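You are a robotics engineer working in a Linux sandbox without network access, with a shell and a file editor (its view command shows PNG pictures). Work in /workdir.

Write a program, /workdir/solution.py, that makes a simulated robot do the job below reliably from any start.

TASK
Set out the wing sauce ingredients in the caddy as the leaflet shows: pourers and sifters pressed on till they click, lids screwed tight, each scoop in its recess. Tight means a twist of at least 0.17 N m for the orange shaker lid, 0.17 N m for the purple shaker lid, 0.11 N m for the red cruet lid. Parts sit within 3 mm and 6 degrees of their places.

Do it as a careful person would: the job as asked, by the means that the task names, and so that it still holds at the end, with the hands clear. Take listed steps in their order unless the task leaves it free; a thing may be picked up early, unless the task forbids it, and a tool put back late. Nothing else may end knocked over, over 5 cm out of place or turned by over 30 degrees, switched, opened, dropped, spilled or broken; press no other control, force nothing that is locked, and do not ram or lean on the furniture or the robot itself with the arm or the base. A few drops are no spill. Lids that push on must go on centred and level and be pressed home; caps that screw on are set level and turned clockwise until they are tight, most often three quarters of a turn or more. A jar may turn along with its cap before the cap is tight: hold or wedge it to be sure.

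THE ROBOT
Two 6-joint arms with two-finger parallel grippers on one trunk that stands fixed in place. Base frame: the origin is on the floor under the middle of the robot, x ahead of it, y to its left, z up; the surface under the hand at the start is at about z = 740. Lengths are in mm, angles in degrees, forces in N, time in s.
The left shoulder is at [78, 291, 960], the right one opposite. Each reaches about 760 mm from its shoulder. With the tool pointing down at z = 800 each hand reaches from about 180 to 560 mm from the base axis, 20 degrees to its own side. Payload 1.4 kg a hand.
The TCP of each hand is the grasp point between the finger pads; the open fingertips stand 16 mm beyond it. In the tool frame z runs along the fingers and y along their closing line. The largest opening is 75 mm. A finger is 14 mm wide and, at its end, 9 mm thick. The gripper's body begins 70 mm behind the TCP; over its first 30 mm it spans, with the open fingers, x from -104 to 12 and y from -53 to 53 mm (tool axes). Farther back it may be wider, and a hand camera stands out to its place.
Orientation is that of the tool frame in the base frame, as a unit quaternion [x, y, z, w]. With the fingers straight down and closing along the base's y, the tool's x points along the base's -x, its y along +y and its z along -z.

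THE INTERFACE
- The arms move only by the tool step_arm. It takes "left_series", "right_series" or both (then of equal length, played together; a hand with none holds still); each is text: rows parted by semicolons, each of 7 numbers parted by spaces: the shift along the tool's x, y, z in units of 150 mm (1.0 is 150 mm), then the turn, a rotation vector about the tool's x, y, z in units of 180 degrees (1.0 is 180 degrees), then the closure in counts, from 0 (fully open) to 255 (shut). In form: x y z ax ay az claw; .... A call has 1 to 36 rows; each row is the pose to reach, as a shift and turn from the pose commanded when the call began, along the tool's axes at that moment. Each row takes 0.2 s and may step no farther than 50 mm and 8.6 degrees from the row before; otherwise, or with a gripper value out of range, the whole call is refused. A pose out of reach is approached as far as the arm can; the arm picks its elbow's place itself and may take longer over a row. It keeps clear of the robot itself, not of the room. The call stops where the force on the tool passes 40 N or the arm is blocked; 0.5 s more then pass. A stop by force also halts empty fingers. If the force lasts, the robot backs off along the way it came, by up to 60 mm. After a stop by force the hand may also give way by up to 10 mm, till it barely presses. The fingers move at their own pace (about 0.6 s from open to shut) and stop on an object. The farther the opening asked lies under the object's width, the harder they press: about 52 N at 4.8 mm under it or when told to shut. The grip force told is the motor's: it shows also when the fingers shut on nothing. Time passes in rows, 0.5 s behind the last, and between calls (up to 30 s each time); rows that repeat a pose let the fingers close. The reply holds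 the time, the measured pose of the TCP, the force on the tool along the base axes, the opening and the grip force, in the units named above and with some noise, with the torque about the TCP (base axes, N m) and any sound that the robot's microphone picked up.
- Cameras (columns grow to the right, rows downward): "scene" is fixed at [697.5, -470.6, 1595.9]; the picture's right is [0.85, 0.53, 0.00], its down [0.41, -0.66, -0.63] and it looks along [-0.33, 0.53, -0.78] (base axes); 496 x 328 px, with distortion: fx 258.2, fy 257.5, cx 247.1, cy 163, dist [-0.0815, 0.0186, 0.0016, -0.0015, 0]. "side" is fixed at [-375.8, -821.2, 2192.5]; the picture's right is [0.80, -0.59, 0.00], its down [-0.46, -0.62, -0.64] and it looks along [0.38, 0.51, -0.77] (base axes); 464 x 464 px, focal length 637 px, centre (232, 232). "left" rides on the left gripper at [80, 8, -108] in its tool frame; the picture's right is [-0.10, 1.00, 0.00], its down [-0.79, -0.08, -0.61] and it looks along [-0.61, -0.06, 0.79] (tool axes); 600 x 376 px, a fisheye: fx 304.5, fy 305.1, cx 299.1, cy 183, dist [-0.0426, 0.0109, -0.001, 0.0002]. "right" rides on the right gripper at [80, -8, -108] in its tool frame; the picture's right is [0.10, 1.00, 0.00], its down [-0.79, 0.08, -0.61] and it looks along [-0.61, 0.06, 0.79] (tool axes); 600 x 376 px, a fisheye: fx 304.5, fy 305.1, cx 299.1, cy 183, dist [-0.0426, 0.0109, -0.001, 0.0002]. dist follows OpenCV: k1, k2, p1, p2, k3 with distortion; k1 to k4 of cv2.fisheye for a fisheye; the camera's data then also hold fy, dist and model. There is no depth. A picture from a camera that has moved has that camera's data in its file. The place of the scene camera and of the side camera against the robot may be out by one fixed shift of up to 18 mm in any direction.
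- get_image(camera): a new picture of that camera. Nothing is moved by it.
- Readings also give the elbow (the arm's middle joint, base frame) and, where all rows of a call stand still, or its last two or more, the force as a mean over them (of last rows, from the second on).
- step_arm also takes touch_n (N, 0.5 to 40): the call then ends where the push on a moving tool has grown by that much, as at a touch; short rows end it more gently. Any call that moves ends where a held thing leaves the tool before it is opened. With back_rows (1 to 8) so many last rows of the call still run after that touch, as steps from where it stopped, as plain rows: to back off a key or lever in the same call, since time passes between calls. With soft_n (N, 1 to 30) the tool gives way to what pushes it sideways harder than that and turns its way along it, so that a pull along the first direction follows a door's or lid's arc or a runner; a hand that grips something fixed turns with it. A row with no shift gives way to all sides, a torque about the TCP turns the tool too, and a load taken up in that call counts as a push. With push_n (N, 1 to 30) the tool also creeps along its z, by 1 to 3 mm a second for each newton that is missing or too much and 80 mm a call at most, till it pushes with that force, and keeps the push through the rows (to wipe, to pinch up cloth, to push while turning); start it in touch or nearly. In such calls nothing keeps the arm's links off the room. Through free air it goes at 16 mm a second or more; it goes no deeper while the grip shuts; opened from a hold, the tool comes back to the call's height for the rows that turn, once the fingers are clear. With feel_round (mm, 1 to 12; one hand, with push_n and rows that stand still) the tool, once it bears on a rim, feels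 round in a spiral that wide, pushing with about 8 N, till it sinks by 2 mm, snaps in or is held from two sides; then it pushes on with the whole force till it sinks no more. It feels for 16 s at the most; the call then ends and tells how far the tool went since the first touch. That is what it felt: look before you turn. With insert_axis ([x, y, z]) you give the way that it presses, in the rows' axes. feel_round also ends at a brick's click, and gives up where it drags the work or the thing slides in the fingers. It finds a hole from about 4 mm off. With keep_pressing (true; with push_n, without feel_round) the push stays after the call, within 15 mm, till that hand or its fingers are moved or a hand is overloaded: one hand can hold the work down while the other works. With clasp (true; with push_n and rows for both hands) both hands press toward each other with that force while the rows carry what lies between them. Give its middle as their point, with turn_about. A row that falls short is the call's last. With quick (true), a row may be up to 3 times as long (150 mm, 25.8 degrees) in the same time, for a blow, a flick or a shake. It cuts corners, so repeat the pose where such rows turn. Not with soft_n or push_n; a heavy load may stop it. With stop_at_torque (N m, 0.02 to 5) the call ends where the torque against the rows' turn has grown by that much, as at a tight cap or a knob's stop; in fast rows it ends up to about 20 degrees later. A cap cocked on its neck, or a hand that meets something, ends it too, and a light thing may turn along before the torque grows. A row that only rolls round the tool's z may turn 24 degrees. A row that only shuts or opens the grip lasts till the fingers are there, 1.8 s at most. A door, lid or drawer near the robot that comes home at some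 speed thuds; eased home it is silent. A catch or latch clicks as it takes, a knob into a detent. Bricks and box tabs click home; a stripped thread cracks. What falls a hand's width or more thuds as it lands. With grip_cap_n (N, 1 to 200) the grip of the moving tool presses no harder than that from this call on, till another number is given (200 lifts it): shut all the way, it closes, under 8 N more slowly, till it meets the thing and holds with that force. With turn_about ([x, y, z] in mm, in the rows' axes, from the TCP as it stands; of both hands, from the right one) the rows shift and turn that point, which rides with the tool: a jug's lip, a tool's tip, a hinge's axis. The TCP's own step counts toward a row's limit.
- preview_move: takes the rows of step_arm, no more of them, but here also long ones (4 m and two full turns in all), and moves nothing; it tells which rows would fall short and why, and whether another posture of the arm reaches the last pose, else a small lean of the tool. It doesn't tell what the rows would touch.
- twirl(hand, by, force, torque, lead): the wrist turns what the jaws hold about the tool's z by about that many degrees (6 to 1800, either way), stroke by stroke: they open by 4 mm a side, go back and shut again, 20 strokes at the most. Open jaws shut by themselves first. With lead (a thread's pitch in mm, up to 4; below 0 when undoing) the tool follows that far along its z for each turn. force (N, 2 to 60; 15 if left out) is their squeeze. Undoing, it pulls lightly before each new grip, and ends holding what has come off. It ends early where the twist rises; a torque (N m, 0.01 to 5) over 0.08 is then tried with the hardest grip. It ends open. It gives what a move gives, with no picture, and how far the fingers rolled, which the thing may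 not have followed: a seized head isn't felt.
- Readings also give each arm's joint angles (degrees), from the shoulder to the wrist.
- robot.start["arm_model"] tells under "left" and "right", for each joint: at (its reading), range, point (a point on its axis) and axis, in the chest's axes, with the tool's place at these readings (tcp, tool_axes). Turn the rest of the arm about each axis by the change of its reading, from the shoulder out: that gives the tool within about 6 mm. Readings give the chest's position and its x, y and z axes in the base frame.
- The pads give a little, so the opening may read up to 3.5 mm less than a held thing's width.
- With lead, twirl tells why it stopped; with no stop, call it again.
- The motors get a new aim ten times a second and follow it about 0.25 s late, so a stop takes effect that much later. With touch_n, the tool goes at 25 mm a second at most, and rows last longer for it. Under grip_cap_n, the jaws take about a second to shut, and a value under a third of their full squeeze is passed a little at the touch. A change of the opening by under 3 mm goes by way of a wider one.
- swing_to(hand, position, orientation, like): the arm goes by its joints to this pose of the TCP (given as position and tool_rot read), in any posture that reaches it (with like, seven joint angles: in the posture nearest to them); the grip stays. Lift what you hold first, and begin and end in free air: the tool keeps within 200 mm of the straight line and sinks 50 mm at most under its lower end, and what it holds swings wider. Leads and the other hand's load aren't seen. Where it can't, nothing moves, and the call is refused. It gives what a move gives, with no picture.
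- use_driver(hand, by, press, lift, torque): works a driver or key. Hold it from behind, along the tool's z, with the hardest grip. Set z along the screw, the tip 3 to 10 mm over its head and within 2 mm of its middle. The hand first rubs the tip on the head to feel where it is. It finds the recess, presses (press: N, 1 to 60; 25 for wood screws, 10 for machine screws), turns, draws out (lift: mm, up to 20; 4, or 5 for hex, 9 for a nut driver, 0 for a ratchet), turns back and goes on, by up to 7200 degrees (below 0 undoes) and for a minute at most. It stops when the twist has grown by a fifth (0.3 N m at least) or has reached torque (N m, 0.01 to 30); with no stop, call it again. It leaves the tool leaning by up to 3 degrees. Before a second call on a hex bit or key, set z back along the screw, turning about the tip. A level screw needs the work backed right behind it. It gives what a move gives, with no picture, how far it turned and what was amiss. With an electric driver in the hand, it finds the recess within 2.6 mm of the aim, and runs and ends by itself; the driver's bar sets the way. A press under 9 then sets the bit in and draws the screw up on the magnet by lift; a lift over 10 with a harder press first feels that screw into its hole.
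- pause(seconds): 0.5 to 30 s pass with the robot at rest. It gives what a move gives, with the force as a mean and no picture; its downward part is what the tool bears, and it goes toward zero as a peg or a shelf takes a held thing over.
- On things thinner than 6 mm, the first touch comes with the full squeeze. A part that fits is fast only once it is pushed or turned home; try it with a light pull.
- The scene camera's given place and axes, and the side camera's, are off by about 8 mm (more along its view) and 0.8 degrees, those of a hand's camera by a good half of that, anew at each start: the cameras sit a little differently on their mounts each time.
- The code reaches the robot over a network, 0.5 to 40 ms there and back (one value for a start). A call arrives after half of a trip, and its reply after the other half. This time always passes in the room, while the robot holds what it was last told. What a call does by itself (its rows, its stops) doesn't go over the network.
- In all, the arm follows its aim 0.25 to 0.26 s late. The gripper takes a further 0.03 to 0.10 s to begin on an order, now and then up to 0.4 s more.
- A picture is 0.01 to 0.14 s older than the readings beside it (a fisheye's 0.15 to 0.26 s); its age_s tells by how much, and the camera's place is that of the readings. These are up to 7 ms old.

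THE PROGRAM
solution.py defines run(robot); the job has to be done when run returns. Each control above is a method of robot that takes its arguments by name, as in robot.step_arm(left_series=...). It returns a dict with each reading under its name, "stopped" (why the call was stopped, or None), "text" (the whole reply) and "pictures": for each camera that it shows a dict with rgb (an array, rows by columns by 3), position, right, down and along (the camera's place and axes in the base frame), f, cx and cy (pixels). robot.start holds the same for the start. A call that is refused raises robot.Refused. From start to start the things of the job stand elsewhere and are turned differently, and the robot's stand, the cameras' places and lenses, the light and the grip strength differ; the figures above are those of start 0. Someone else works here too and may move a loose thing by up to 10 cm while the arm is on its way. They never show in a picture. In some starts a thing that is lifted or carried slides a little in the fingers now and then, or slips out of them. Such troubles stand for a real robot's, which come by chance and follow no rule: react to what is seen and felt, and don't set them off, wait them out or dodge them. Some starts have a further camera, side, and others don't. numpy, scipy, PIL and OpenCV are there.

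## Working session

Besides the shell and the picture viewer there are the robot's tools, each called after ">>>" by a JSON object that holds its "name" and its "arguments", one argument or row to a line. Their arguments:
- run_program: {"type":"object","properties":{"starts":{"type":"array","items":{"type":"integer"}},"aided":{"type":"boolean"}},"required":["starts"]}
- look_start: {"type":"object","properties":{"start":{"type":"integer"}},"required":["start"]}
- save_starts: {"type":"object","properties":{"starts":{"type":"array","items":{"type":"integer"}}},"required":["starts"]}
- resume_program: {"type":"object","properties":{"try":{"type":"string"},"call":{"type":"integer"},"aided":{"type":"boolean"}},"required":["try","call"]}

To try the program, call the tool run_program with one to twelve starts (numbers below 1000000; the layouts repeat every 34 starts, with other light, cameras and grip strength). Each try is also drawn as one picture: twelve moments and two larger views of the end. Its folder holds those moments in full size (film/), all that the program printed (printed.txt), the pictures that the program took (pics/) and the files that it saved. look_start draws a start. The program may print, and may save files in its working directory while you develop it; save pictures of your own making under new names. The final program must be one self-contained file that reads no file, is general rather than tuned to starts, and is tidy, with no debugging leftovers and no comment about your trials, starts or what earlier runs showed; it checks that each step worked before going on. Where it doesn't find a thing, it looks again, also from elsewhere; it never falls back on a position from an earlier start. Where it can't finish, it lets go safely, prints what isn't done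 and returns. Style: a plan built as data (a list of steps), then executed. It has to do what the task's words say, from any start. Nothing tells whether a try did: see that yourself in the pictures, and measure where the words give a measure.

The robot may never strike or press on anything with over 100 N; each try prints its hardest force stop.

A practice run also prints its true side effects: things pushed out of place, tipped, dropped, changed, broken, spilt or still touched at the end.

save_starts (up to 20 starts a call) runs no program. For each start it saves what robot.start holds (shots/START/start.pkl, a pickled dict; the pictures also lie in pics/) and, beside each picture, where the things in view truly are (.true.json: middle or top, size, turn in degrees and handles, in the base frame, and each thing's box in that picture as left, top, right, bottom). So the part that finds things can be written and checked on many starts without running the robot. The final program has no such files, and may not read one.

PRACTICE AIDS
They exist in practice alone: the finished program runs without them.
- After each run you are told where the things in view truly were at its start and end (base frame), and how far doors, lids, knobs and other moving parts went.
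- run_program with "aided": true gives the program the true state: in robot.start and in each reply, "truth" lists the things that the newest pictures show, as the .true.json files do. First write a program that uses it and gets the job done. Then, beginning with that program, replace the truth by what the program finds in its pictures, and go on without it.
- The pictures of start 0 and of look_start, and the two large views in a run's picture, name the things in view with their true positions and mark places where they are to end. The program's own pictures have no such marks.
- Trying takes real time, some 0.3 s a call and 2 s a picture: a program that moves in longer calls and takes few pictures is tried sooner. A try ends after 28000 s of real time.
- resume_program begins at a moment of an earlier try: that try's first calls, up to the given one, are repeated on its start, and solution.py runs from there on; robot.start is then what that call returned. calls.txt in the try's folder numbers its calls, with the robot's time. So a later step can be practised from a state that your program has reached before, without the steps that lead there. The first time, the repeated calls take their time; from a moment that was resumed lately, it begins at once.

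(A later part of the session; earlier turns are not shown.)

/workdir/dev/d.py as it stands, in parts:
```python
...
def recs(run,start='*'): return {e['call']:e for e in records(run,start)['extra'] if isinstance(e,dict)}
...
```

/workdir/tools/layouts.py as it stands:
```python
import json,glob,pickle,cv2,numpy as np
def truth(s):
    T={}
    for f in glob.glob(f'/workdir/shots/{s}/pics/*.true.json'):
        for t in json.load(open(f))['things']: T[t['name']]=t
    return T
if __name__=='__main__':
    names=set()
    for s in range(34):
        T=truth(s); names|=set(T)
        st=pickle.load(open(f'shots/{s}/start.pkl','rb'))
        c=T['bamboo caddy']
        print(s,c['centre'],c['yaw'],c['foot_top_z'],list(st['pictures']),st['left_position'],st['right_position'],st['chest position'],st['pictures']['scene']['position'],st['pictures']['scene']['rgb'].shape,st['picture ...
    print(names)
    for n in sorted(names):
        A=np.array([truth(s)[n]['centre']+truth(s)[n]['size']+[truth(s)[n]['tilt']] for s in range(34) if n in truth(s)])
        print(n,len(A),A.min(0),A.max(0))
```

```bash
cd /workdir && cat src/10_plan.py dev/xf.py dev/x_common.py dev/d.py dev/bundle.py dev/rec.py dev/plantest.py build.py mk.sh py
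```

```text
# ---------------------------------------------------------------------------- the plan


@dataclass(frozen=True)
class Step:
    """Seats a thing at a place in its host's frame (the caddy's, without a host).

    Stages keep the leaflet's order; within one, the order is free. entry is the way from the rim
    down to the seat, twist the least that a lid has to be tightened with, in N m.
    """
    stage: int
    action: object
    name: str
    place: tuple
    entry: float
    host: str = ""
    twist: float = 0.0

    def seat(self, seated):
        return (seated[self.host] if self.host else pose()) @ shift(*self.place)


PLAN = [
    Step(1, set_in, "soy cruet", (COLUMNS[0], WELL_Y, 10), 23.8),
    Step(1, set_in, "vinegar cruet", (COLUMNS[1], WELL_Y, 10), 23.8),
    Step(1, set_in, "ginger shaker", (COLUMNS[2], WELL_Y, 10), 23.8),
    Step(1, set_in, "garlic shaker", (COLUMNS[3], WELL_Y, 10), 23.8),
    Step(1, set_in, "maple cruet", (COLUMNS[4], WELL_Y, 10), 23.8),
    Step(2, press_on, "blue pourer", (0, 0, 111.5), 10.5, "soy cruet"),
    Step(2, press_on, "beige pourer", (0, 0, 115.5), 10.5, "vinegar cruet"),
    Step(3, press_on, "yellow sifter", (0, 0, 82.7), 5.3, "ginger shaker"),
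    Step(3, press_on, "white sifter", (0, 0, 88.7), 5.3, "garlic shaker"),
    Step(4, screw_on, "red cruet lid", (0, 0, 118.5), 9.5, "maple cruet", 0.11),
    Step(4, screw_on, "purple shaker lid", (0, 0, -4.1), 12.4, "white sifter", 0.17),
    Step(4, screw_on, "orange shaker lid", (0, 0, -4.1), 12.4, "yellow sifter", 0.17),
    Step(5, set_in, "half tablespoon scoop", (COLUMNS[1], BOWL_Y, 12), 6),
    Step(5, set_in, "half teaspoon scoop", (COLUMNS[2], BOWL_Y, 12), 6),
    Step(5, set_in, "teaspoon scoop", (COLUMNS[3], BOWL_Y, 12), 6),
    Step(5, set_in, "tablespoon scoop", (COLUMNS[4], BOWL_Y, 12), 6),
]


def seats_of(steps):
    """Where these steps' things end, in the caddy's frame."""
    seats = {}
    for step in PLAN:
        seats[step.name] = step.seat(seats)
    return {step.name: seats[step.name] for step in steps}


def effort(room, step):
    """What it takes to grip a step's thing where it is, and to hold it at its seat."""
    frames = (room.frames().get(step.name), room.caddy @ seats_of(PLAN)[step.name])
    return np.array([12.0 if frame is None else min(hold_costs(room, step.name, frame).min(), 12) for frame in frames])


def most_urgent(room, steps):
    """The step that would suffer most, or gain least, by waiting for the others."""
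    def regret(step):
        later = room.imagine(seats_of([other for other in steps if other is not step]))
        return (effort(later, step) - effort(room, step)).sum()
    return max(steps, key=regret) if len(steps) > 1 else steps[0]


def bring_forward(crew, step):
    """Moves a thing to where it can wait, if the things of earlier stages would shut it in."""
    room = crew.room
    later = room.imagine(seats_of([other for other in PLAN if other.stage < step.stage]))
    if crew.held is not None:
        set_down(crew, crew.held.origin)
    if step.name in room.loose and effort(later, step)[0] > effort(room, step)[0] + DETOUR:
        move_on(crew, step.name, hold_costs(later, step.name, room.caddy @ seats_of(PLAN)[step.name]), later)


def persist(crew, action, step, tries):
    """Tries an action till it works, each time with less trust in its first choice; tells whether it did."""
    for attempt in range(tries):
        crew.doubt = 0.4 * attempt
        try:
            action(crew, step)
            return True
        except Setback as setback:
            print(f"{step.name}: {setback}")
            recover(crew)
    put_away(crew)
    return False


def put_away(crew):
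    """Sets down whatever is held, where it came from or on any free spot."""
    if crew.held is not None:
        for spot in [crew.held.origin] + free_spots(crew.room, crew.held.kind.name, crew.rng):
            try:
                return crew.held is None or set_down(crew, spot)
            except Setback:
                recover(crew)


def work(crew, left):
    """Carries out the steps in left, and takes those that are done off that list."""
    for stage in sorted({step.stage for step in left}):
        done = {step.name for step in PLAN if step not in left}
        steps = [step for step in left if step.stage == stage and (not step.host or step.host in done)]
        while steps:
            step = most_urgent(crew.room, steps)
            steps.remove(step)
            if persist(crew, step.action, step, 6):
                left.remove(step)


def carry_out(robot, crew, left):
    try:
        if not crew.surveyed:
            crew.survey()
        for step in left:
            if step.stage > 1 and not crew.room.seated:
                persist(crew, bring_forward, step, 3)
        work(crew, left)
        work(crew, left)
        for hand in SIDE:
            crew.park(hand)
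    except (Setback, robot.Refused) as trouble:
        print(f"Stopping: {trouble}")
        put_away(crew)
    print("Not done: " + ", ".join(step.name for step in left) if left else "The caddy is set out.")


def run(robot):
    carry_out(robot, Crew(robot), list(PLAN))
import json,traceback
R=None; CREW=None
def short(n): return n.replace('half ','h').replace('tablespoon','TB').replace('teaspoon','ts').replace(' scoop','').split()[0]
def N(): return R.base+len(R.log)
def say(*a): print(N(),*a,flush=True)
def tcaddy():
    c=R.truth.get('bamboo caddy'); return None if c is None else pose(rz(c['yaw']),[*c['centre'][:2],740])
def tin(n):
    """true frame in the caddy"""
    t=R.truth.get(n)
    if t is None or tcaddy() is None: return None
    F=inverse(tcaddy())@pose(rz(t['yaw']),[*t['centre'][:2],t['centre'][2]-t['size'][2]/2])
    return F@shift(0,t['size'][1]/2-t['size'][0]/2,0) if 'scoop' in n else F
def tstr(n):
    F=tin(n); return 'no truth' if F is None else f"true {F[:3,3].round(1)} yaw {yaw_of(F):.0f} tilt {R.truth[n]['tilt']}"
def hook(owner,name):
    def deco(f):
        old=owner[name] if isinstance(owner,dict) else getattr(owner,name)
        new=lambda *a,**k: f(old,*a,**k)
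        if isinstance(owner,dict): owner[name]=new
        else: setattr(owner,name,new)
    return deco
G=globals()
@hook(Track,'see')
def _(old,s,shot,base,hidden,doubt=None):
    before=s.frame; ok=old(s,shot,base,hidden,doubt); ch=twist(inverse(before)@s.frame); F=inverse(CREW.room.caddy)@base@s.frame; T=tin(s.kind.name)
    shot.rec['fits'].append((s.kind.name,inverse(shot.camera)@base@s.frame,s.support,s.shown,ok,inverse(shot.camera)@base@before,R.truth.get(s.kind.name)))
    if doubt is not None or not ok or s.kind.name in CREW.room.seated:
        say(f'   see {short(s.kind.name)} {"ok" if ok else "NO"} sup {s.support:.2f} seen {s.shown:.2f} ch {ch.round(1)} lean {lean_of(F):.1f}',('' if T is None else f'err {(F-T)[:3,3].round(1)}'))
    return ok
@hook(Crew,'see_caddy')
def _(old,s,shot,hidden=None):
    b=inverse(shot.camera)@s.room.caddy; fit=old(s,shot,hidden)
    if fit is not None: shot.rec['fits'].append(('caddy',fit.frame,fit.support,fit.seen,True,b,R.truth.get('bamboo caddy'))); shot.rec['camera']=shot.camera
    if s.surveyed:
        d=twist(inverse(s.room.caddy)@shot.camera@b) if fit else 0
        say('   caddy',('--' if fit is None else f'sup {fit.support:.2f} seen {fit.seen:.2f} surprise {fit.surprise:.1f} d {d.round(1)}'))
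    return fit
@hook(G,'take')
def _(old,crew,name,hand,leaving):
    say('take',short(name),hand); r=old(crew,name,hand,leaving); a=crew.arm
    say('  taken stance',stance_of(hand,a.tool).round(0),'open',a.opening,'in hand',crew.held.frame[:3,3].round(1),'F',a.force.round(1),tstr(name)); return r
@hook(G,'close_on')
def _(old,crew,track,tool_at,rise,width):
    try: return old(crew,track,tool_at,rise,width)
    finally: a=crew.arm; say('  closed off',(apply(a.tool,GRIP_POINT)-apply(tool_at(track.frame),GRIP_POINT)).round(1),'opening',a.opening,'/',width,'F',a.force.round(1))
def _pl(name):
    @hook(Placing,name)
    def _(old,s,*a):
        try: return old(s,*a)
        finally: say(f'  {name} off {s.offset.round(1)} push {s.arm.push:.1f} heard {s.arm.heard!r} stop {s.arm.stop}',stance_of(s.arm.hand,s.arm.tool)[3:].round(0) if name=='approach' else '',tstr(s.held.kind.name))
for _n in ('approach','descend','press','let_go'): _pl(_n)
@hook(Arm,'stir')
def _(old,a,*b): say('  STIR',b[1:]); return old(a,*b)
@hook(Arm,'bear')
def _(old,a,tool,push,*b,**k):
    r=old(a,tool,push,*b,**k); R.extra.append(('bear',N(),R.tag,a.hand,tool,a.tool,push,a.force,a.moment,a.heard,a.stop,a.opening)); return r
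@hook(G,'leave')
def _(old,crew,step,placing):
    r=old(crew,step,placing); say('  left',r[0],r[1].round(1),tstr(step.name),'seat',placing.seat[:3,3].round(1)); return r
@hook(G,'tighten')
def _(old,crew,step):
    n=len(R.extra); checkpoint(R,'tighten '+step.name,(crew,LEFT))
    try: return old(crew,step)
    finally:
        B=[e for e in R.extra[n:] if isinstance(e,tuple) and e[0]=='bear' and e[6]==2]
        say('  twists',' '.join(f'{heading_of(e[5]):.0f}:{e[8][2]:.2f}' for e in B),tstr(step.name))
@hook(G,'persist')
def _(old,crew,action,step,tries):
    R.tag=step.name; n=N(); t=time.process_time()
    if action is not bring_forward: checkpoint(R,'before '+step.name,(crew,LEFT))
    r=old(crew,action,step,tries)
    if N()>n: say('STEP',action.__name__,step.name,r,N()-n,'calls cpu %.0f'%(time.process_time()-t)); R.save()
    if step.name in CFG.get('stop',()) and action is not bring_forward: raise SystemExit
    return r
@hook(Crew,'survey')
def _(old,s):
    old(s); R.extra.append(('state',s.calibration.state,dict(s.calibration.mount)))
    say('survey',s.calibration.state[-3:].round(0),'trays',len(s.room.trays),'leaf',s.room.leaflet is not None,' '.join(f'{short(n)}:'+('MISSING' if n not in s.room.loose else '?' if tin(n) is None else '%.0f'%norm((inverse(s.room.caddy)@s.room.loose[n]-tin(n))[:2,3])) for n in KINDS),'cpu %.0f'%time.process_time())
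    checkpoint(R,'survey',(s,LEFT))
CFG=json.load(open('/workdir/dev/cfg.json'))
def run(robot):
    global R,CREW,LEFT
    R=robot=Recorder(robot); resumed=robot.start['clock']>1
    try:
        if resumed:
            CREW,LEFT=restore(robot,CFG['ck']); names=[s.name for s in LEFT]; LEFT[:]=[s for s in PLAN if s.name in names]
            for a in CREW.arms.values():
                j=a.joints; a.read(robot.start); a.command=a.command+a.joints-j; cover_gripper(a.lens,CREW.calibration.mount[a.hand]); say('resumed',a.hand,(a.joints-j).round(1))
        else: keep_lens(robot); CREW,LEFT=Crew(robot),list(PLAN)
        carry_out(robot,CREW,LEFT)
    except SystemExit: pass
    except Exception: traceback.print_exc(file=sys.stdout)
    finally:
        robot.save()
        for n,F in seats_of(PLAN).items():
            T=tin(n)
            if T is not None and n not in [s.name for s in LEFT]: print('END',short(n),(T-F)[:3,3].round(1),'yaw %.0f'%wrap(yaw_of(T),KINDS[n].period or 1),'tilt',R.truth[n]['tilt'],end=' | ')
        print('\nLEFT',[short(s.name) for s in LEFT],'calls',N(),'cpu %.0f'%time.process_time())
import sys,pickle,types,os,time; sys.path.insert(0,'/workdir/dev')
from rec import Recorder
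cv2.setNumThreads(1)
_m=types.ModuleType('solmod'); sys.modules['solmod']=_m
_own=Shot.__module__
def _register():
    for k,v in list(globals().items()):
        if isinstance(v,type) and v.__module__ in(_own,'solmod'): v.__module__='solmod'; setattr(_m,k,v)
class _P(pickle.Pickler):
    def persistent_id(s,o): return ("step",o.name) if isinstance(o,Step) else "robot" if isinstance(o,Recorder) else ('kind',o.name) if isinstance(o,Kind) else ('lens',o.hand) if isinstance(o,Shot) else None
def checkpoint(robot,name,state):
    _register(); os.makedirs('ck',exist_ok=True); n=robot.base+len(robot.log)
    with open(f'ck/{n}.pkl','wb') as f: _P(f).dump((state,robot.truth))
    print('CK',n,name)
def restore(robot,path):
    _register(); first=pickle.load(open(os.path.dirname(path)+'/lens.pkl','rb'))
    class U(pickle.Unpickler):
        def persistent_load(s,p):
            if p=='robot': return robot
            if p[0]=="kind": return KINDS[p[1]]
            if p[0]=="step": return next(x for x in PLAN if x.name==p[1])
            S=Shot(first[p[1]],p[1]); cover_gripper(S,nominal_mount(p[1])); return S
    state,truth=U(open(path,'rb')).load(); robot.truth={**truth,**robot.truth}; robot.base=int(os.path.basename(path)[:-4]); robot.first=first; keep_lens(robot); return state
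def keep_lens(robot):
    os.makedirs('ck',exist_ok=True); pickle.dump(robot.first or {h:robot.start['pictures'][h] for h in SIDE},open('ck/lens.pkl','wb'))
_look=Arm.look
def _dev_look(a):
    S=_look(a); r=a.robot; S.call=r.base+len(r.log); os.makedirs('sh',exist_ok=True)
    cv2.imwrite(f'sh/{S.call}.png',S.rgb[...,::-1].astype(np.uint8),[cv2.IMWRITE_PNG_COMPRESSION,1])
    S.rec=dict(call=S.call,tag=r.tag,hand=S.hand,focal=S.focal,centre=S.centre,dist=S.dist,joints=S.joints,play=S.play,opening=S.opening,camera=S.camera,mount=a.calibration.mount[S.hand],fits=[]); r.extra.append(S.rec); return S
Arm.look=_dev_look
import sys,pickle,time,glob; sys.path[:0]=['/workdir','/workdir/tools','/workdir/dev']
from lib import *; from mont import mont
np.set_printoptions(precision=2,suppress=True,linewidth=170)
def folder(run,start='*'): return sorted(glob.glob(f'/workdir/runs/{run:03d}_start{start}'))[0]
def records(run,start='*'):
    f=folder(run,start); L=pickle.load(open(f+'/log.pkl','rb'))
    for e in L['extra']:
        if isinstance(e,dict): e['folder']=f
    return L
def mkshot(e):
    C=e['camera']; rgb=cv2.imread(f"{e['folder']}/sh/{e['call']}.png")[...,::-1]
    S=Shot(dict(rgb=rgb,f=e['focal'][0],fy=e['focal'][1],cx=e['centre'][0],cy=e['centre'][1],dist=e['dist'],right=C[:3,0],down=C[:3,1],along=C[:3,2],position=C[:3,3]),e['hand'],e['opening'])
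    S.joints,S.play,S.tag,S.rec,S.bamboo=e['joints'],e['play'],e['tag'],e,e.get('bamboo')
    cover_gripper(S,e['mount']); return S
def load(run,start='*',tag=None):
    L=records(run,start); cal=Calibration()
    for e in L['extra']:
        if isinstance(e,tuple) and e[0]=='state': cal.state,cal.mount=e[1],e[2]
    return [mkshot(e) for e in L['extra'] if isinstance(e,dict) and (tag is None or e['tag']==tag)],cal,L
def gam(rgb,g=0.75): return (255*(np.clip(rgb,0,255)/255)**g).astype(np.uint8)
def crop(S,at,half=45,k=4,edges=None,frame=None,g=0.75):
    """pinhole view toward `at`, upright, +-half mm, k px/mm"""
    eye=S.camera[:3,3]; z=unit(at-eye); x=unit(np.cross(z,UP)+1e-6); y=np.cross(z,x); t=(np.arange(int(2*half*k))+.5)/k-half
    im=gam(sample(S.rgb,S.pixels(at+t[None,:,None]*x+t[:,None,None]*y),cv2.INTER_CUBIC),g)
    if edges is not None:
        P=apply(frame,edges.places)-eye; P=P/(P@z)[:,None]*norm(at-eye)
        for u,v in zip(P@x,P@y): cv2.circle(im,(int((u+half)*k),int((v+half)*k)),1 if k>2.5 else 0,(0,255,0),-1)
    return im
def draw(shot,items,k=1,g=0.8):
    im=cv2.resize(gam(shot.rgb,g),None,fx=k,fy=k,interpolation=cv2.INTER_CUBIC)
    for model,frame,*col in items:
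        if frame is None: continue
        for u in shot.project(apply(frame,model(inverse(frame)[:3,3]).places)): cv2.circle(im,(int((u[0]+.5)*k),int((u[1]+.5)*k)),0 if k<2 else 1,col[0] if col else (0,255,0),-1)
    return im
def frames(s,cal):
    from layouts import truth
    T=truth(s%34); c=T['bamboo caddy']; G=cal.caddy@inverse(pose(rz(c['yaw']),[*c['centre'][:2],740])); F={}
    for n,t in T.items():
        if n not in KINDS: continue
        F[n]=G@pose(rz(t['yaw']),[*t['centre'][:2],t['centre'][2]-t['size'][2]/2])
        if 'scoop' in n: F[n]=F[n]@shift(0,t['size'][1]/2-t['size'][0]/2,0)
    return F
def recs(run,start='*'): return {e['call']:e for e in records(run,start)['extra'] if isinstance(e,dict)}
def showfit(e,name,half=40,k=4,both=True,g=0.6):
    S=mkshot(e); f=[x for x in e['fits'] if x[0]==name][-1]; F=S.camera@f[1]; K=KINDS[name]
    at=apply(F,[0,-35 if K.family=='scoop' else 0,K.top*(0.6 if K.family=='bottle' else .5)]); E=K.edges(inverse(f[1])[:3,3])
    a=crop(S,at,half,k,None,None,g); b=crop(S,at,half,k,E,F,g); cv2.putText(b,f"{e['call']} {f[2]:.2f}",(4,14),0,.5,(255,255,0),1)
    return [a,b] if both else [b]
def save(ims,cols,name='a'):
    h,w=ims[0].shape[:2]; ims=[cv2.resize(i,(w,h)) for i in ims]; ims+=[np.zeros_like(ims[0])]*(-len(ims)%cols)
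    cv2.imwrite(f'/workdir/view/{name}.png',np.vstack([np.hstack(ims[i:i+cols]) for i in range(0,len(ims),cols)])[...,::-1])
from d import *
def bundle(groups,model,p,free,sig_pose,sig_view,iters=8,hidden=None,psig=3,verbose=True):
    """groups: list of [frame(world), [shots]]; shared params p; per-group pose (prior sig_pose), per-view error (sig_view)"""
    G0=[g[0].copy() for g in groups]; sig_pose=np.array(sig_pose,float); sig_view=np.array(sig_view,float); p0=dict(p); n=len(free); out=[]
    for it in range(iters):
        N=n+6*len(groups); H=np.zeros((N,N)); g=np.zeros(N); H[:n,:n]=np.eye(n)/psig**2; g[:n]=[(p0[k]-p[k])/psig**2 for k in free]; out=[]
        for gi,(W,V) in enumerate(groups):
            ix=np.r_[np.arange(n),n+6*gi+np.arange(6)]; H[ix[n:],ix[n:]]+=1/sig_pose**2; g[ix[n:]]-=twist(inverse(G0[gi])@W)/sig_pose**2
            for S in V:
                e0=inverse(S.camera)@W; hid=hidden(S) if hidden else None
                f=locate(S,lambda eye:model(p,eye),e0,np.hypot(sig_view,sig_pose*(.6 if it==0 else .2 if it==1 else 0)),hid); out.append((S,f))
                if f.support<0.35 or f.seen<0.25: continue
                eye=inverse(f.frame)[:3,3]; e=model(p,eye); uv,nrm,mot=edge_pixels(S,e,f.frame); o,st=nearest_edges(S,uv,nrm,e.step,3 if it<iters//2 else 2); J=[]
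                for k in free:
                    e2=model({**p,k:p[k]+1e-3},eye); J.append(((S.project(apply(f.frame,e2.places))-uv)*nrm).sum(1)/1e-3 if len(e2)==len(e) else 0*o)
                J=np.array(J).reshape(n,len(o)).T; J[np.abs(J)>20]=0; B=np.einsum('nd,ndk->nk',nrm,mot)
                w=2*e.weight*(st/(st+.06))**2/(1+(o/(1.5 if it<iters//2 else .7))**2)*(sample(S.clear,uv,0)>0)
                if hid: w=w*~hid(apply(f.frame,e.places))
                r=o+B@twist(inverse(e0)@f.frame); X=np.hstack([J,B]); A=np.linalg.inv(B.T@(B*w[:,None])+np.diag(1/sig_view**2)); XB=X.T@(B*w[:,None])
                H[np.ix_(ix,ix)]+=X.T@(X*w[:,None])-XB@A@XB.T; g[ix]+=X.T@(w*r)-XB@A@(B.T@(w*r))
        d=np.linalg.solve(H,g)
        for k,dv in zip(free,d): p[k]+=float(np.clip(dv,-3,3))
        for gi,grp in enumerate(groups): grp[0]=grp[0]@from_twist(d[n+6*gi:n+6*gi+6])
    sd=np.sqrt(np.diag(np.linalg.inv(H)))
    if verbose: print({k:f'{p[k]:.2f}±{s:.2f}' for k,s in zip(free,sd)},'sup',np.array([f.support for S,f in out]))
    return out
import pickle,time,numpy as np
np.set_printoptions(precision=2,suppress=True,linewidth=190)
class Recorder:
    def __init__(s,robot): s._r=robot; s.start=robot.start; s.Refused=robot.Refused; s.log=[]; s.tag=''; s.truth={}; s._truth(robot.start); s.extra=[]; s.base=0; s.first={}
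    def _truth(s,r):
        for t in r.get('truth') or []: s.truth[t['name']]=t
    def __getattr__(s,n):
        f=getattr(s._r,n)
        def g(**k):
            r=f(**k); s._truth(r); s.log.append((n,{a:b for a,b in k.items() if not a.endswith('series')},{a:b for a,b in r.items() if a not in('left','right','scene','side','pictures','truth','text')},s.tag)); return r
        return g
    def save(s): pickle.dump(dict(log=s.log,extra=s.extra,truth=s.truth),open('log.pkl','wb'))
from d import *
def room_of(l):
    st,mount,loose,trays,leaf=pickle.load(open(f'/workdir/dev/rooms/{l}.pkl','rb')); cal=Calibration(); cal.state,cal.mount=st,mount
    room=Room(cal); room.loose,room.trays,room.leaflet=dict(loose),trays,leaf; return room
def plan(l):
    room=room_of(l); rng=np.random.default_rng(0); t=time.time(); out=[f'layout {l} n={len(room.loose)} caddy {room.calibration.state[-3:]}']
    for step in PLAN:
        if step.stage>1 and step.name in room.loose:
            later=room.imagine(seats_of([o for o in PLAN if o.stage<step.stage])); a,b=effort(later,step)[0],effort(room,step)[0]
            if a>b+DETOUR:
                c,h,spot=choose_way(room,step.name,hold_costs(later,step.name,room.caddy@seats_of(PLAN)[step.name]),rng,later)
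                out.append(f'  forward {step.name} {a:.1f} {b:.1f} -> {c:.1f} {h} {None if spot is None else spot[:3,3]}')
                if spot is not None: room.put(step.name,spot)
    line='  '
    for stage in range(1,6):
        steps=[s for s in PLAN if s.stage==stage]
        while steps:
            step=most_urgent(room,steps); steps.remove(step); seat=seats_of(PLAN)[step.name]; txt=step.name.replace('half ','h').replace('tablespoon','TB').replace('teaspoon','ts').split()[0][:6]+':'
            if step.name in room.loose:
                for k in range(3):
                    c,h,spot=choose_way(room,step.name,hold_costs(room,step.name,room.caddy@seat,bool(step.host)),rng)
                    txt+=f'{h[0]}{c:.1f}'
                    if spot is None: break
                    txt+='>'; room.vacated.append(room.loose[step.name][:3,3]); room.put(step.name,spot)
                room.vacated.append(room.loose[step.name][:3,3])
            room.forget(step.name); room.seated[step.name]=seat
            if stage==4:
                try: c,h,tilt,a,b=choose_strokes(room,step.name,rng,0); txt+=f'[{h[0]}{c:.1f} t{tilt} s{a-b:.0f}]'
                except Setback: txt+='[NONE]'
            line+=txt+' '
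    out.append(line+f' ({time.time()-t:.0f}s)'); return '\n'.join(out)
if __name__=='__main__':
    for l in sys.argv[1:]: print(plan(int(l)),flush=True)
import glob,sys
def build(extra=None,out='solution.py'):
    s=''.join(open(f).read().rstrip('\n')+'\n\n\n' for f in sorted(glob.glob('/workdir/src/*.py'))).rstrip('\n')+'\n'
    open('/workdir/lib.py','w').write(s)
    if extra: s+='\n\n'+open(extra).read()
    if out: open('/workdir/'+out,'w').write(s)
if __name__=='__main__':
    if len(sys.argv)>1 and sys.argv[1]=='lib': build(out=None)
    else: build(sys.argv[1] if len(sys.argv)>1 else None)
#!/bin/bash
cd /workdir; cat dev/x_common.py dev/$1.py > /tmp/extra.py; python3 build.py /tmp/extra.py; python3 -c "import ast;ast.parse(open('/workdir/solution.py').read())"
#!/bin/bash
cd /workdir/dev; export OMP_NUM_THREADS=1 OPENBLAS_NUM_THREADS=1; python3 /workdir/build.py lib; exec python3 -c "from d import *
import sys; exec(sys.stdin.read())"
```

```bash
cd /workdir && ls runs | tail -8 && grep -v "caddy\|CK" runs/030_start0/printed.txt | cut -c1-190 | head -150
```

```text
029_start26
029_start29
029_start3
029_start33
029_start8
030_start0
031_start0
031_start1
74 survey [372. 162. -91.] trays 2 leaf True soy:4 vinegar:2 maple:5 ginger:5 garlic:7 blue:2 beige:1 yellow:3 white:2 red:? orange:1 purple:2 hts:2 ts:2 hTB:4 TB:3 cpu 86
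74 take garlic left
77    see garlic ok sup 0.62 seen 0.93 ch [-2.5 -2.3  0.3  0.  -0.  -0.4] lean 0.1 err [-2.8  1.7  0.3]
77    see maple NO sup 0.63 seen 0.17 ch [0. 0. 0. 0. 0. 0.] lean 0.0 err [-3.7  0.8  0.3]
82    see garlic ok sup 0.56 seen 0.92 ch [-0.1  1.2  1.  -0.1  0.1  0.1] lean 0.1 err [-3.8  1.1  1.3]
84   closed off [1.  0.1 1. ] opening 42.2 / 43.4 F [0.3 0.1 0.5]
86    see garlic ok sup 0.52 seen 0.78 ch [ 0.1 -0.3  0.1  0.1  0.1  0.3] lean 0.2 err [-4.5  1.2  1.6]
87   taken stance [605. 507. 874.  -2.  32.] open 42.2 in hand [48.9  0.1 85.3] F [-0.8 -0.3 -2.8] true [-347.  229.   33.] yaw 29 tilt 0
90    see garlic ok sup 0.54 seen 0.90 ch [-0.3  0.1  0.2  0.  -0.  -0.2] lean 0.4 err [ 0.6  2.7 -1.4]
93    see garlic ok sup 0.57 seen 0.90 ch [-0.2  0.   0.1  0.   0.  -0. ] lean 0.3 err [ 0.7  3.7 -1.5]
98   approach off [ 0.2 -0.1 28.2 -0.  -0.1  0. ] push 0.0 heard '' stop None [17. 32.] true [61.8 70.1 40. ] yaw -1 tilt 1
106   descend off [ 2.2 -1.1 -1.7 -0.2 -0.2 -0.1] push 1.8 heard '' stop None  true [61.8 72.1 10. ] yaw -1 tilt 1
108   let_go off [ 0.3  0.8 -2.4  0.2 -0.1  0.1] push -0.2 heard '' stop None  true [62.7 73.1 10. ] yaw -1 tilt 0
111    see garlic ok sup 0.60 seen 0.90 ch [-0.   0.  -0.1 -0.  -0.  -0.6] lean 0.0 err [ 0.3  1.1 -0.1]
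111   left True [-0.   0.  -0.1 -0.  -0.  -0.7] true [62.7 73.1 10. ] yaw -1 tilt 0 seat [63.1 74.2 10. ]
111 STEP set_in garlic shaker True 37 calls cpu 5
111 take vinegar left
114    see vinegar ok sup 0.69 seen 1.00 ch [-1.8 -0.4  0.4 -0.  -0.1 -0. ] lean 0.1 err [ 0.8 -2.4  0.4]
118    see vinegar ok sup 0.79 seen 1.00 ch [ 0.3 -0.3  0.3 -0.  -0.  -0. ] lean 0.1 err [ 1.1 -2.1  0.7]
121   closed off [-1.2  0.3 -1.8] opening 23.8 / 24.7 F [ 0.1 -0.2  0.4]
123    see vinegar ok sup 0.77 seen 0.75 ch [ 0.3 -0.3  0.1 -0.1 -0.1 -0. ] lean 0.1 err [ 0.7 -2.5  0.7]
124   taken stance [289. 442. 896.  -2.  10.] open 23.8 in hand [ 18.   -0.6 116.7] F [ 0.2  0.2 -2.5] true [-280.6  -80.9   37. ] yaw -177 tilt 0
127    see vinegar ok sup 0.77 seen 0.75 ch [ 0.3  0.1 -0.   0.  -0.1 -0. ] lean 0.6 err [ 0.2 -1.3  1.3]
130    see vinegar ok sup 0.82 seen 0.74 ch [ 0.2  0.1 -0.1  0.  -0.1 -0. ] lean 0.1 err [-0.1 -1.3  0.6]
134   approach off [-0.2 -0.3 27.8 -0.  -0.1  0.1] push 0.3 heard '' stop None [ 0. 10.] true [-64.3  73.9  37. ] yaw 143 tilt 0
141   descend off [-0.5 -0.2  0.1 -0.  -0.1  0.1] push 5.3 heard '' stop None  true [-64.3  73.9  10. ] yaw 143 tilt 0
143   let_go off [-0.9 -0.4 -0.   0.1  0.1 -0. ] push -0.1 heard '' stop None  true [-64.3  72.9  10. ] yaw 142 tilt 0
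146    see vinegar ok sup 0.83 seen 0.89 ch [-1.2 -0.2 -0.1  0.  -0.2 -0. ] lean 0.2 err [-0.2  0.2 -0.1]
146   left True [-1.2 -0.2 -0.1  0.  -0.2 -0.1] true [-64.3  72.9  10. ] yaw 142 tilt 0 seat [-63.9  74.2  10. ]
146 STEP set_in vinegar cruet True 35 calls cpu 5
146 take soy left
149    see soy ok sup 0.72 seen 1.00 ch [-0.  -0.1 -0.4 -0.1 -0.2 -0. ] lean 0.2 err [-0.  -1.6 -0.4]
153    see soy ok sup 0.70 seen 1.00 ch [ 0.2 -0.3  0.1  0.  -0.1  0. ] lean 0.2 err [ 0.3 -1.4 -0.3]
156   closed off [-1.7 -1.  -2. ] opening 18.0 / 19.3 F [-0.6 -0.7 -0.2]
158    see soy ok sup 0.73 seen 0.74 ch [ 0.3  0.   0.2  0.  -0.1  0. ] lean 0.3 err [-0.4 -1.6 -0.3]
159   taken stance [421. 493. 894.   2.   9.] open 18.0 in hand [ 15.6  -0.4 116.9] F [-0.4 -0.2 -2.6] true [-331.9   50.2   35. ] yaw 28 tilt 0
162    see soy ok sup 0.73 seen 0.74 ch [-0.   0.   0.   0.  -0.1  0. ] lean 0.5 err [ 0.7 -0.7 -0.4]
165    see soy ok sup 0.75 seen 0.74 ch [ 0.  0. -0.  0. -0. -0.] lean 0.2 err [ 0.4 -1.1  0. ]
168   approach off [ 0.1  0.4 27.9 -0.  -0.  -0.1] push 0.3 heard '' stop None [-4.  9.] true [-126.3   74.8   38. ] yaw -8 tilt 1
175   descend off [ 0.4  0.1 -0.5  0.1 -0.2  0. ] push 5.2 heard '' stop None  true [-126.3   73.8   10. ] yaw -8 tilt 0
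177   let_go off [-0.8 -0.3 -2.1 -0.1  0.1 -0. ] push 0.1 heard '' stop None  true [-126.3   73.8   10. ] yaw -8 tilt 0
180    see soy ok sup 0.76 seen 0.87 ch [-0.9 -0.3 -0.1  0.1 -0.2 -0. ] lean 0.2 err [ 0.1 -0.5 -0.1]
180   left True [-0.9 -0.3 -0.1  0.1 -0.2  0. ] true [-126.3   73.8   10. ] yaw -8 tilt 0 seat [-125.9   74.2   10. ]
180 STEP set_in soy cruet True 34 calls cpu 6
180 take ginger left
183    see ginger ok sup 0.64 seen 1.00 ch [-1.8 -1.8 -2.5 -0.   0.   0.7] lean 0.0 err [-1.6 -1.3 -2.5]
188    see ginger ok sup 0.59 seen 1.00 ch [ 0.2  0.3  0.5 -0.   0.  -0.1] lean 0.1 err [-1.9 -1.1 -2.1]
190   closed off [-1.2 -0.3  1.3] opening 33.8 / 36.1 F [-0.3 -0.4  1.8]
192    see ginger ok sup 0.58 seen 0.86 ch [ 1.2 -0.1 -0.1 -0.3  0.1  0.4] lean 0.3 err [-0.9 -0.4 -1.8]
193   taken stance [281. 622. 864. -25.  10.] open 33.8 in hand [12.1 -0.9 91.6] F [ 0.1 -0.1 -1.9] true [-458.5  -92.    33. ] yaw 91 tilt 1
196    see ginger ok sup 0.66 seen 0.86 ch [ 0.2  0.1 -0.3 -0.  -0.  -0.1] lean 0.4 err [ 1.5  1.1 -2.6]
199    see ginger ok sup 0.67 seen 0.83 ch [ 0.1  0.1 -0.2 -0.   0.  -0.1] lean 0.1 err [ 1.5  1.6 -2.5]
200   approach off [ 0.   0.1 27.8  0.1 -0.1 -0.1] push 0.1 heard '' stop None [-43.  10.] true [-5.3 71.9 41. ] yaw -1 tilt 2
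208   descend off [ 1.   2.  -2.7  0.5 -0.2 -0.1] push 3.3 heard '' stop None  true [-4.3 72.9 10. ] yaw -1 tilt 2
210   let_go off [ 0.6  1.9 -2.4  0.3 -0.2  0.1] push -0.1 heard '' stop None  true [-3.3 73.  10. ] yaw -1 tilt 0
213    see ginger ok sup 0.73 seen 0.89 ch [ 1.4  0.2 -3.8 -0.2  0.3 -0.6] lean 0.4 err [ 1.8  1.4 -3.8]
213   left True [ 1.4  0.2 -3.8 -0.2  0.3 -0.6] true [-3.3 73.  10. ] yaw -1 tilt 0 seat [-2.9 74.2 10. ]
ginger shaker: it does not sit right
214 take ginger left
217    see ginger ok sup 0.74 seen 0.83 ch [ 0.8 -0.3 -1.2  0.   0.  -0.1] lean 0.4 err [ 2.6  1.1 -5. ]
221    see ginger ok sup 0.68 seen 0.72 ch [-0.   0.5  0.1 -0.1 -0.   0.2] lean 0.4 err [ 2.6  1.5 -4.9]
224   closed off [ 1.3 -0.1  2.7] opening 33.7 / 36.1 F [ 0.5 -0.   1.8]
226    see ginger ok sup 0.68 seen 0.60 ch [ 0.4 -0.3 -0.   0.1  0.1  1.6] lean 0.6 err [ 2.1  0.7 -4.8]
227   taken stance [445. 164. 873. -52.  10.] open 33.7 in hand [15.8 -0.9 92.3] F [ 0.1 -0.3 -2.1] true [-3.3 73.  44. ] yaw 6 tilt 0
230    see ginger ok sup 0.62 seen 0.90 ch [-0.2  0.1 -0.   0.1  0.   0. ] lean 0.2 err [ 2.6  1.1 -4.1]
233    see ginger ok sup 0.61 seen 0.85 ch [ 0.  0. -0.  0.  0.  0.] lean 0.2 err [ 2.8  1.1 -4.3]
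235   approach off [-0.2  0.1 28.   0.  -0.   0.1] push -0.1 heard '' stop None [-53.  11.] true [-6.3 71.9 42. ] yaw 5 tilt 1
238   descend off [ 1.6  2.4 17.5  0.5 -0.4 -0. ] push 0.7 heard '' stop None  true [-4.3 73.9 32. ] yaw 4 tilt 1
238   STIR (4, 2.0)
244   descend off [ 2.   2.1 -4.   0.4 -0.4 -0. ] push 4.1 heard '' stop None  true [-3.3 73.  10. ] yaw 4 tilt 1
246   let_go off [ 1.7  0.9 -4.   0.3 -0.4 -0. ] push 0.3 heard '' stop None  true [-3.3 74.  10. ] yaw 4 tilt 0
249    see ginger ok sup 0.73 seen 0.81 ch [ 1.6  0.1 -3.9 -0.6  0.5  3. ] lean 0.8 err [ 2.   0.4 -3.9]
249   left True [ 1.6  0.1 -3.9 -0.6  0.5  3. ] true [-3.3 74.  10. ] yaw 4 tilt 0 seat [-2.9 74.2 10. ]
ginger shaker: it does not sit right
250 take ginger left
253    see ginger ok sup 0.75 seen 0.86 ch [ 0.4  0.3 -0.9  0.   0.   1.4] lean 0.8 err [ 2.5  0.7 -4.8]
257    see ginger ok sup 0.70 seen 0.81 ch [ 0.3 -0.   1.  -0.   0.1  0.2] lean 0.8 err [ 2.7  0.6 -3.8]
260   closed off [ 0.3 -0.1  2.2] opening 33.8 / 36.1 F [-0.2  0.1  1.4]
262    see ginger ok sup 0.69 seen 0.71 ch [ 0.1 -0.1 -0.2  0.2  0.   0.8] lean 0.9 err [ 1.2  1.  -3.9]
263   taken stance [446. 163. 873. -47.  10.] open 33.8 in hand [16.3 -1.  92. ] F [-0.1 -0.  -2. ] true [-2.3 74.  43. ] yaw 5 tilt 1
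266    see ginger ok sup 0.63 seen 0.90 ch [-0.   0.1 -0.1  0.1  0.   0.1] lean 0.4 err [ 2.7  0.1 -3. ]
269    see ginger ok sup 0.64 seen 0.85 ch [ 0.   0.1 -0.1  0.1  0.   0.1] lean 0.2 err [ 2.5  0.2 -4. ]
272   approach off [ 0.2 -0.2 28.7  0.1 -0.1  0. ] push 0.2 heard '' stop None [-53.  11.] true [-6.3 71.9 43. ] yaw 0 tilt 1
275   descend off [ 1.5  2.6 17.3  0.4 -0.3  0.1] push 2.8 heard '' stop None  true [-4.3 74.9 32. ] yaw 0 tilt 2
275   STIR (4, 2.0)
280   descend off [ 1.6  0.5 -4.2  0.2 -0.3 -0.1] push 4.3 heard '' stop None  true [-4.3 72.9 10. ] yaw -1 tilt 1
282   let_go off [ 0.8  0.  -4.9 -0.1 -0.2 -0.1] push -0.1 heard '' stop None  true [-3.3 74.  10. ] yaw -1 tilt 0
285    see ginger ok sup 0.73 seen 0.81 ch [ 1.2  1.2 -3.9  0.3  0.4 -0.6] lean 0.5 err [ 1.6  1.5 -3.9]
285   left True [ 1.2  1.2 -3.9  0.3  0.4 -0.6] true [-3.3 74.  10. ] yaw -1 tilt 0 seat [-2.9 74.2 10. ]
ginger shaker: it does not sit right
286 take ginger left
289    see ginger ok sup 0.73 seen 0.89 ch [ 0.1  0.4 -0.9 -0.  -0.  -0.2] lean 0.5 err [ 1.7  1.8 -4.8]
293    see ginger ok sup 0.68 seen 0.84 ch [-0.1  0.4  0.7 -0.1  0.   0.1] lean 0.5 err [ 1.6  2.2 -4.1]
295   closed off [ 1.7 -0.4  3.2] opening 33.7 / 36.1 F [-0.7  0.3  1.9]
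297    see ginger ok sup 0.68 seen 0.75 ch [ 0.8  0.1  0.2 -0.   0.3  3.1] lean 0.7 err [ 1.2  2.5 -3.9]
298   taken stance [446. 165. 875. -42.  10.] open 33.7 in hand [16.2 -0.6 92.5] F [ 0.3 -0.2 -1.7] true [-4.3 72.9 44. ] yaw 6 tilt 1
301    see ginger ok sup 0.66 seen 0.91 ch [ 0.3 -0.1 -0.1 -0.1 -0.1  0.7] lean 0.3 err [ 1.6  2.2 -3.4]
304    see ginger ok sup 0.63 seen 0.89 ch [ 0.1 -0.  -0.1 -0.  -0.   0.2] lean 0.1 err [ 2.2  1.4 -3.6]
306   approach off [-0.1  0.4 27.5  0.1  0.1  0.1] push -0.1 heard '' stop None [-46.  11.] true [-6.3 71.9 41. ] yaw 2 tilt 1
314   descend off [ 1.3  2.9 -3.8  0.4 -0.2 -0.1] push 4.3 heard '' stop None  true [-4.3 73.9 10. ] yaw 2 tilt 1
316   let_go off [ 1.1  0.2 -3.4  0.  -0.2 -0.1] push -0.1 heard '' stop None  true [-3.3 73.  10. ] yaw 2 tilt 0
319    see ginger ok sup 0.74 seen 0.85 ch [ 1.4  0.4 -3.6 -0.2  0.4  1.7] lean 0.4 err [ 1.7  1.7 -3.6]
319   left True [ 1.4  0.4 -3.6 -0.2  0.4  1.6] true [-3.3 73.  10. ] yaw 2 tilt 0 seat [-2.9 74.2 10. ]
ginger shaker: it does not sit right
320 take ginger left
323    see ginger ok sup 0.73 seen 0.85 ch [ 0.5 -0.1 -1.   0.   0.   0.4] lean 0.4 err [ 2.2  1.5 -4.6]
327    see ginger ok sup 0.67 seen 0.78 ch [ 0.3 -0.1  0.8  0.   0.1  0.3] lean 0.5 err [ 2.6  1.5 -3.9]
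329   closed off [ 0.8 -1.2  2.5] opening 33.6 / 36.1 F [-0.1 -0.   2. ]
331    see ginger ok sup 0.70 seen 0.68 ch [0.9 0.2 0.1 0.1 0.3 2.5] lean 0.9 err [ 1.5  1.3 -4.7]
332   taken stance [444. 163. 873. -49.  10.] open 33.6 in hand [16.6 -0.4 91.8] F [-0.3  0.1 -1.8] true [-3.3 72.  43. ] yaw 5 tilt 1
335    see ginger ok sup 0.64 seen 0.90 ch [-0.2  0.4  0.1  0.2  0.1 -0.5] lean 0.4 err [ 2.6  1.1 -3.7]
338    see ginger ok sup 0.60 seen 0.85 ch [ 0.1  0.  -0.   0.1  0.  -0. ] lean 0.2 err [ 2.8  1.3 -4. ]
342   approach off [-0.3 -0.5 27.6  0.  -0.  -0. ] push 0.0 heard '' stop None [-54.  11.] true [-6.3 71.9 41. ] yaw 0 tilt 1
350   descend off [ 1.9  0.7 -3.7  0.3 -0.5 -0.1] push 5.5 heard '' stop None  true [-4.3 72.9 10. ] yaw 0 tilt 1
352   let_go off [ 1.5  0.5 -3.4  0.4 -0.3  0.1] push 0.1 heard '' stop None  true [-3.3 74.  10. ] yaw 0 tilt 0
355    see ginger ok sup 0.73 seen 0.81 ch [ 1.3  0.9 -3.7  0.2  0.3  0.3] lean 0.4 err [ 1.7  1.1 -3.7]
355   left True [ 1.3  0.9 -3.7  0.2  0.3  0.2] true [-3.3 74.  10. ] yaw 0 tilt 0 seat [-2.9 74.2 10. ]
ginger shaker: it does not sit right
356 take ginger left
359    see ginger ok sup 0.69 seen 0.89 ch [-0.2  0.6 -0.7 -0.  -0.   0.2] lean 0.4 err [ 1.5  1.7 -4.4]
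364    see ginger ok sup 0.71 seen 0.88 ch [-0.1  0.3  0.4 -0.1  0.  -0.1] lean 0.4 err [ 1.4  2.  -3.9]
368   closed off [1.  1.4 3.3] opening 33.9 / 36.1 F [-0.8  0.4  1.8]
370    see ginger ok sup 0.69 seen 0.75 ch [ 1.8  0.8  0.8 -0.4  0.6 -0.8] lean 1.0 err [ 0.6  2.5 -4.4]
371   taken stance [446. 167. 874. -32.  10.] open 33.9 in hand [12.3 -0.7 92.7] F [-0.6  0.2 -1.7] true [-3.3 75.  44. ] yaw -2 tilt 2
374    see ginger ok sup 0.71 seen 0.88 ch [ 1.8 -1.7 -0.3 -1.7 -1.1 -0.8] lean 1.7 err [ 2.5  0.7 -3.4]
377    see ginger ok sup 0.72 seen 0.87 ch [-0.1  0.  -0.   0.   0.1 -0.1] lean 0.3 err [ 2.1  1.9 -3.4]
378   approach off [ 0.3  0.  28.4  0.1 -0.2  0. ] push 0.4 heard '' stop None [-30.  11.] true [-5.2 70.9 42. ] yaw -1 tilt 1
386   descend off [ 0.6  2.3 -3.9  0.4 -0.2  0. ] push 4.7 heard '' stop None  true [-4.3 72.9 10. ] yaw -1 tilt 1
388   let_go off [-0.1 -0.6 -5.5 -0.2 -0.1 -0.1] push 0.1 heard '' stop None  true [-3.3 73.  10. ] yaw -1 tilt 0
391    see ginger ok sup 0.73 seen 0.89 ch [ 1.3  0.6 -3.4 -0.4 -0.1 -0.3] lean 0.4 err [ 1.7  1.9 -3.4]
391   left True [ 1.3  0.6 -3.4 -0.4 -0.1 -0.4] true [-3.3 73.  10. ] yaw -1 tilt 0 seat [-2.9 74.2 10. ]
ginger shaker: it does not sit right
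392 STEP set_in ginger shaker False 212 calls cpu 32
392 take maple left
395    see maple ok sup 0.80 seen 0.92 ch [-4.   2.9 -1.3 -0.  -0.1  0.3] lean 0.1 err [-1.5 -1.2 -1.3]
399    see maple ok sup 0.77 seen 1.00 ch [-0.  -0.3  0.7 -0.1 -0.   0.1] lean 0.2 err [-1.4 -0.9 -0.6]
403   closed off [0.5 0.5 0.1] opening 21.9 / 23.1 F [-0.3 -0.2  0.5]
405    see maple ok sup 0.78 seen 0.81 ch [-0.3 -0.2 -0.2 -0.1 -0.1  0.1] lean 0.3 err [-1.6 -1.1 -0.6]
406   taken stance [517. 505. 909.   6.  21.] open 21.9 in hand [ 41.1  -0.4 121. ] F [-1.  -0.4 -3.2] true [-343.6  145.    41. ] yaw 150 tilt 1
409   approach off [ 0.  -4.4 62.3 -0.8  0.  -0.2] push 1.1 heard '' stop None [ 4. 20.] true [132.8  72.3  73. ] yaw 89 tilt 1
413   approach off [-1.9  1.4 59.   0.   0.4 -0. ] push 1.2 heard '' stop None [ 4. 19.] true [126.8  71.2  69. ] yaw 89 tilt 1
417   approach off [-1.8  0.7 56.8  0.2  0.7 -0. ] push 1.0 heard '' stop None [ 4. 19.] true [127.8  71.2  67. ] yaw 89 tilt 1
421   approach off [-1.8  0.7 58.7 -0.1  0.1 -0. ] push 1.1 heard '' stop None [ 4. 20.] true [126.8  71.2  69. ] yaw 89 tilt 0
422   approach off [-0.7 -1.1 99.3 -0.1 -0.3 90. ] push 0.1 heard '' stop None [ 4. 20.] true [126.8  70.2 110. ] yaw 89 tilt 0
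maple cruet: there is no free way
426   approach off [-3.7 -0.5 57.3  0.   0.3 -0.1] push 1.0 heard '' stop None [ 4. 19.] true [128.8  69.3  68. ] yaw 89 tilt 1
430    see maple ok sup 0.71 seen 0.81 ch [ 0.4 -0.1 -0.1 -0.  -0.1 -0.1] lean 1.4 err [-1.4  0.6 -0. ]
433    see maple ok sup 0.77 seen 0.81 ch [-0.  -0.  -0.1 -0.  -0.  -0. ] lean 0.6 err [ 0.2 -0.3 -0. ]
433   approach off [-1.4  2.9 10.   0.4  0.4 -0.3] push 1.0 heard '' stop None [ 5. 19.] true [-344.5  138.    14. ] yaw 150 tilt 1
436   descend off [-0.7  0.6 -0.4  0.  -0.  -0.1] push 3.6 heard '' stop None  true [-344.5  139.     4. ] yaw 150 tilt 1
```

```bash
cd /workdir && ./py <<'E'
from layouts import truth
for n,t in truth(0).items(): print(n,t['size'],t['centre'],t.get('handles'))
R=recs(30)
from collections import Counter
c=Counter()
for k,e in R.items():
    for f in e['fits']:
        c[f[0]]+=1
print(c)
print(R[77]['fits'][1][6])
E
```

```text
bamboo caddy [324.0, 220.0, 34.0] [380.0, 159.0, 757.0] None
soy cruet [41.0, 41.0, 122.0] [434.0, 489.0, 805.0] None
vinegar cruet [46.0, 46.0, 126.0] [303.0, 439.0, 807.0] None
ginger shaker [42.0, 42.0, 88.0] [295.0, 616.0, 784.0] None
garlic shaker [51.0, 51.0, 94.0] [614.0, 501.0, 787.0] None
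maple cruet [45.0, 45.0, 128.0] [528.0, 499.0, 808.0] None
half tablespoon scoop [33.0, 118.0, 16.0] [345.0, -57.0, 752.0] None
half teaspoon scoop [24.0, 113.0, 16.0] [402.0, -312.0, 748.0] None
teaspoon scoop [29.0, 116.0, 16.0] [264.0, -183.0, 752.0] None
tablespoon scoop [41.0, 122.0, 19.0] [220.0, -35.0, 750.0] None
blue pourer [26.0, 26.0, 29.0] [277.0, -313.0, 754.0] None
beige pourer [32.0, 32.0, 29.0] [528.0, -92.0, 758.0] None
yellow sifter [35.0, 35.0, 10.0] [528.0, -316.0, 745.0] None
orange shaker lid [43.0, 43.0, 20.0] [540.0, 106.0, 750.0] None
white sifter [43.0, 43.0, 10.0] [455.0, -72.0, 749.0] None
purple shaker lid [51.0, 51.0, 20.0] [620.0, -169.0, 750.0] None
Counter({'caddy': 123, 'ginger shaker': 54, 'half teaspoon scoop': 39, 'blue pourer': 22, 'yellow sifter': 18, 'maple cruet': 17, 'soy cruet': 17, 'red cruet lid': 15, 'white sifter': 9, 'purple shaker lid': 9, 'garlic shaker': 8, 'vinegar cruet': 8, 'teaspoon scoop': 8, 'half tablespoon scoop': 8, 'orange shaker lid': 7, 'beige pourer': 6, 'tablespoon scoop': 2})
{'name': 'maple cruet', 'centre': [528.0, 499.0, 808.0], 'size': [45.0, 45.0, 128.0], 'yaw': 59.0, 'tilt': 0, 'foot_top_z': [744.0, 872.0]}
```

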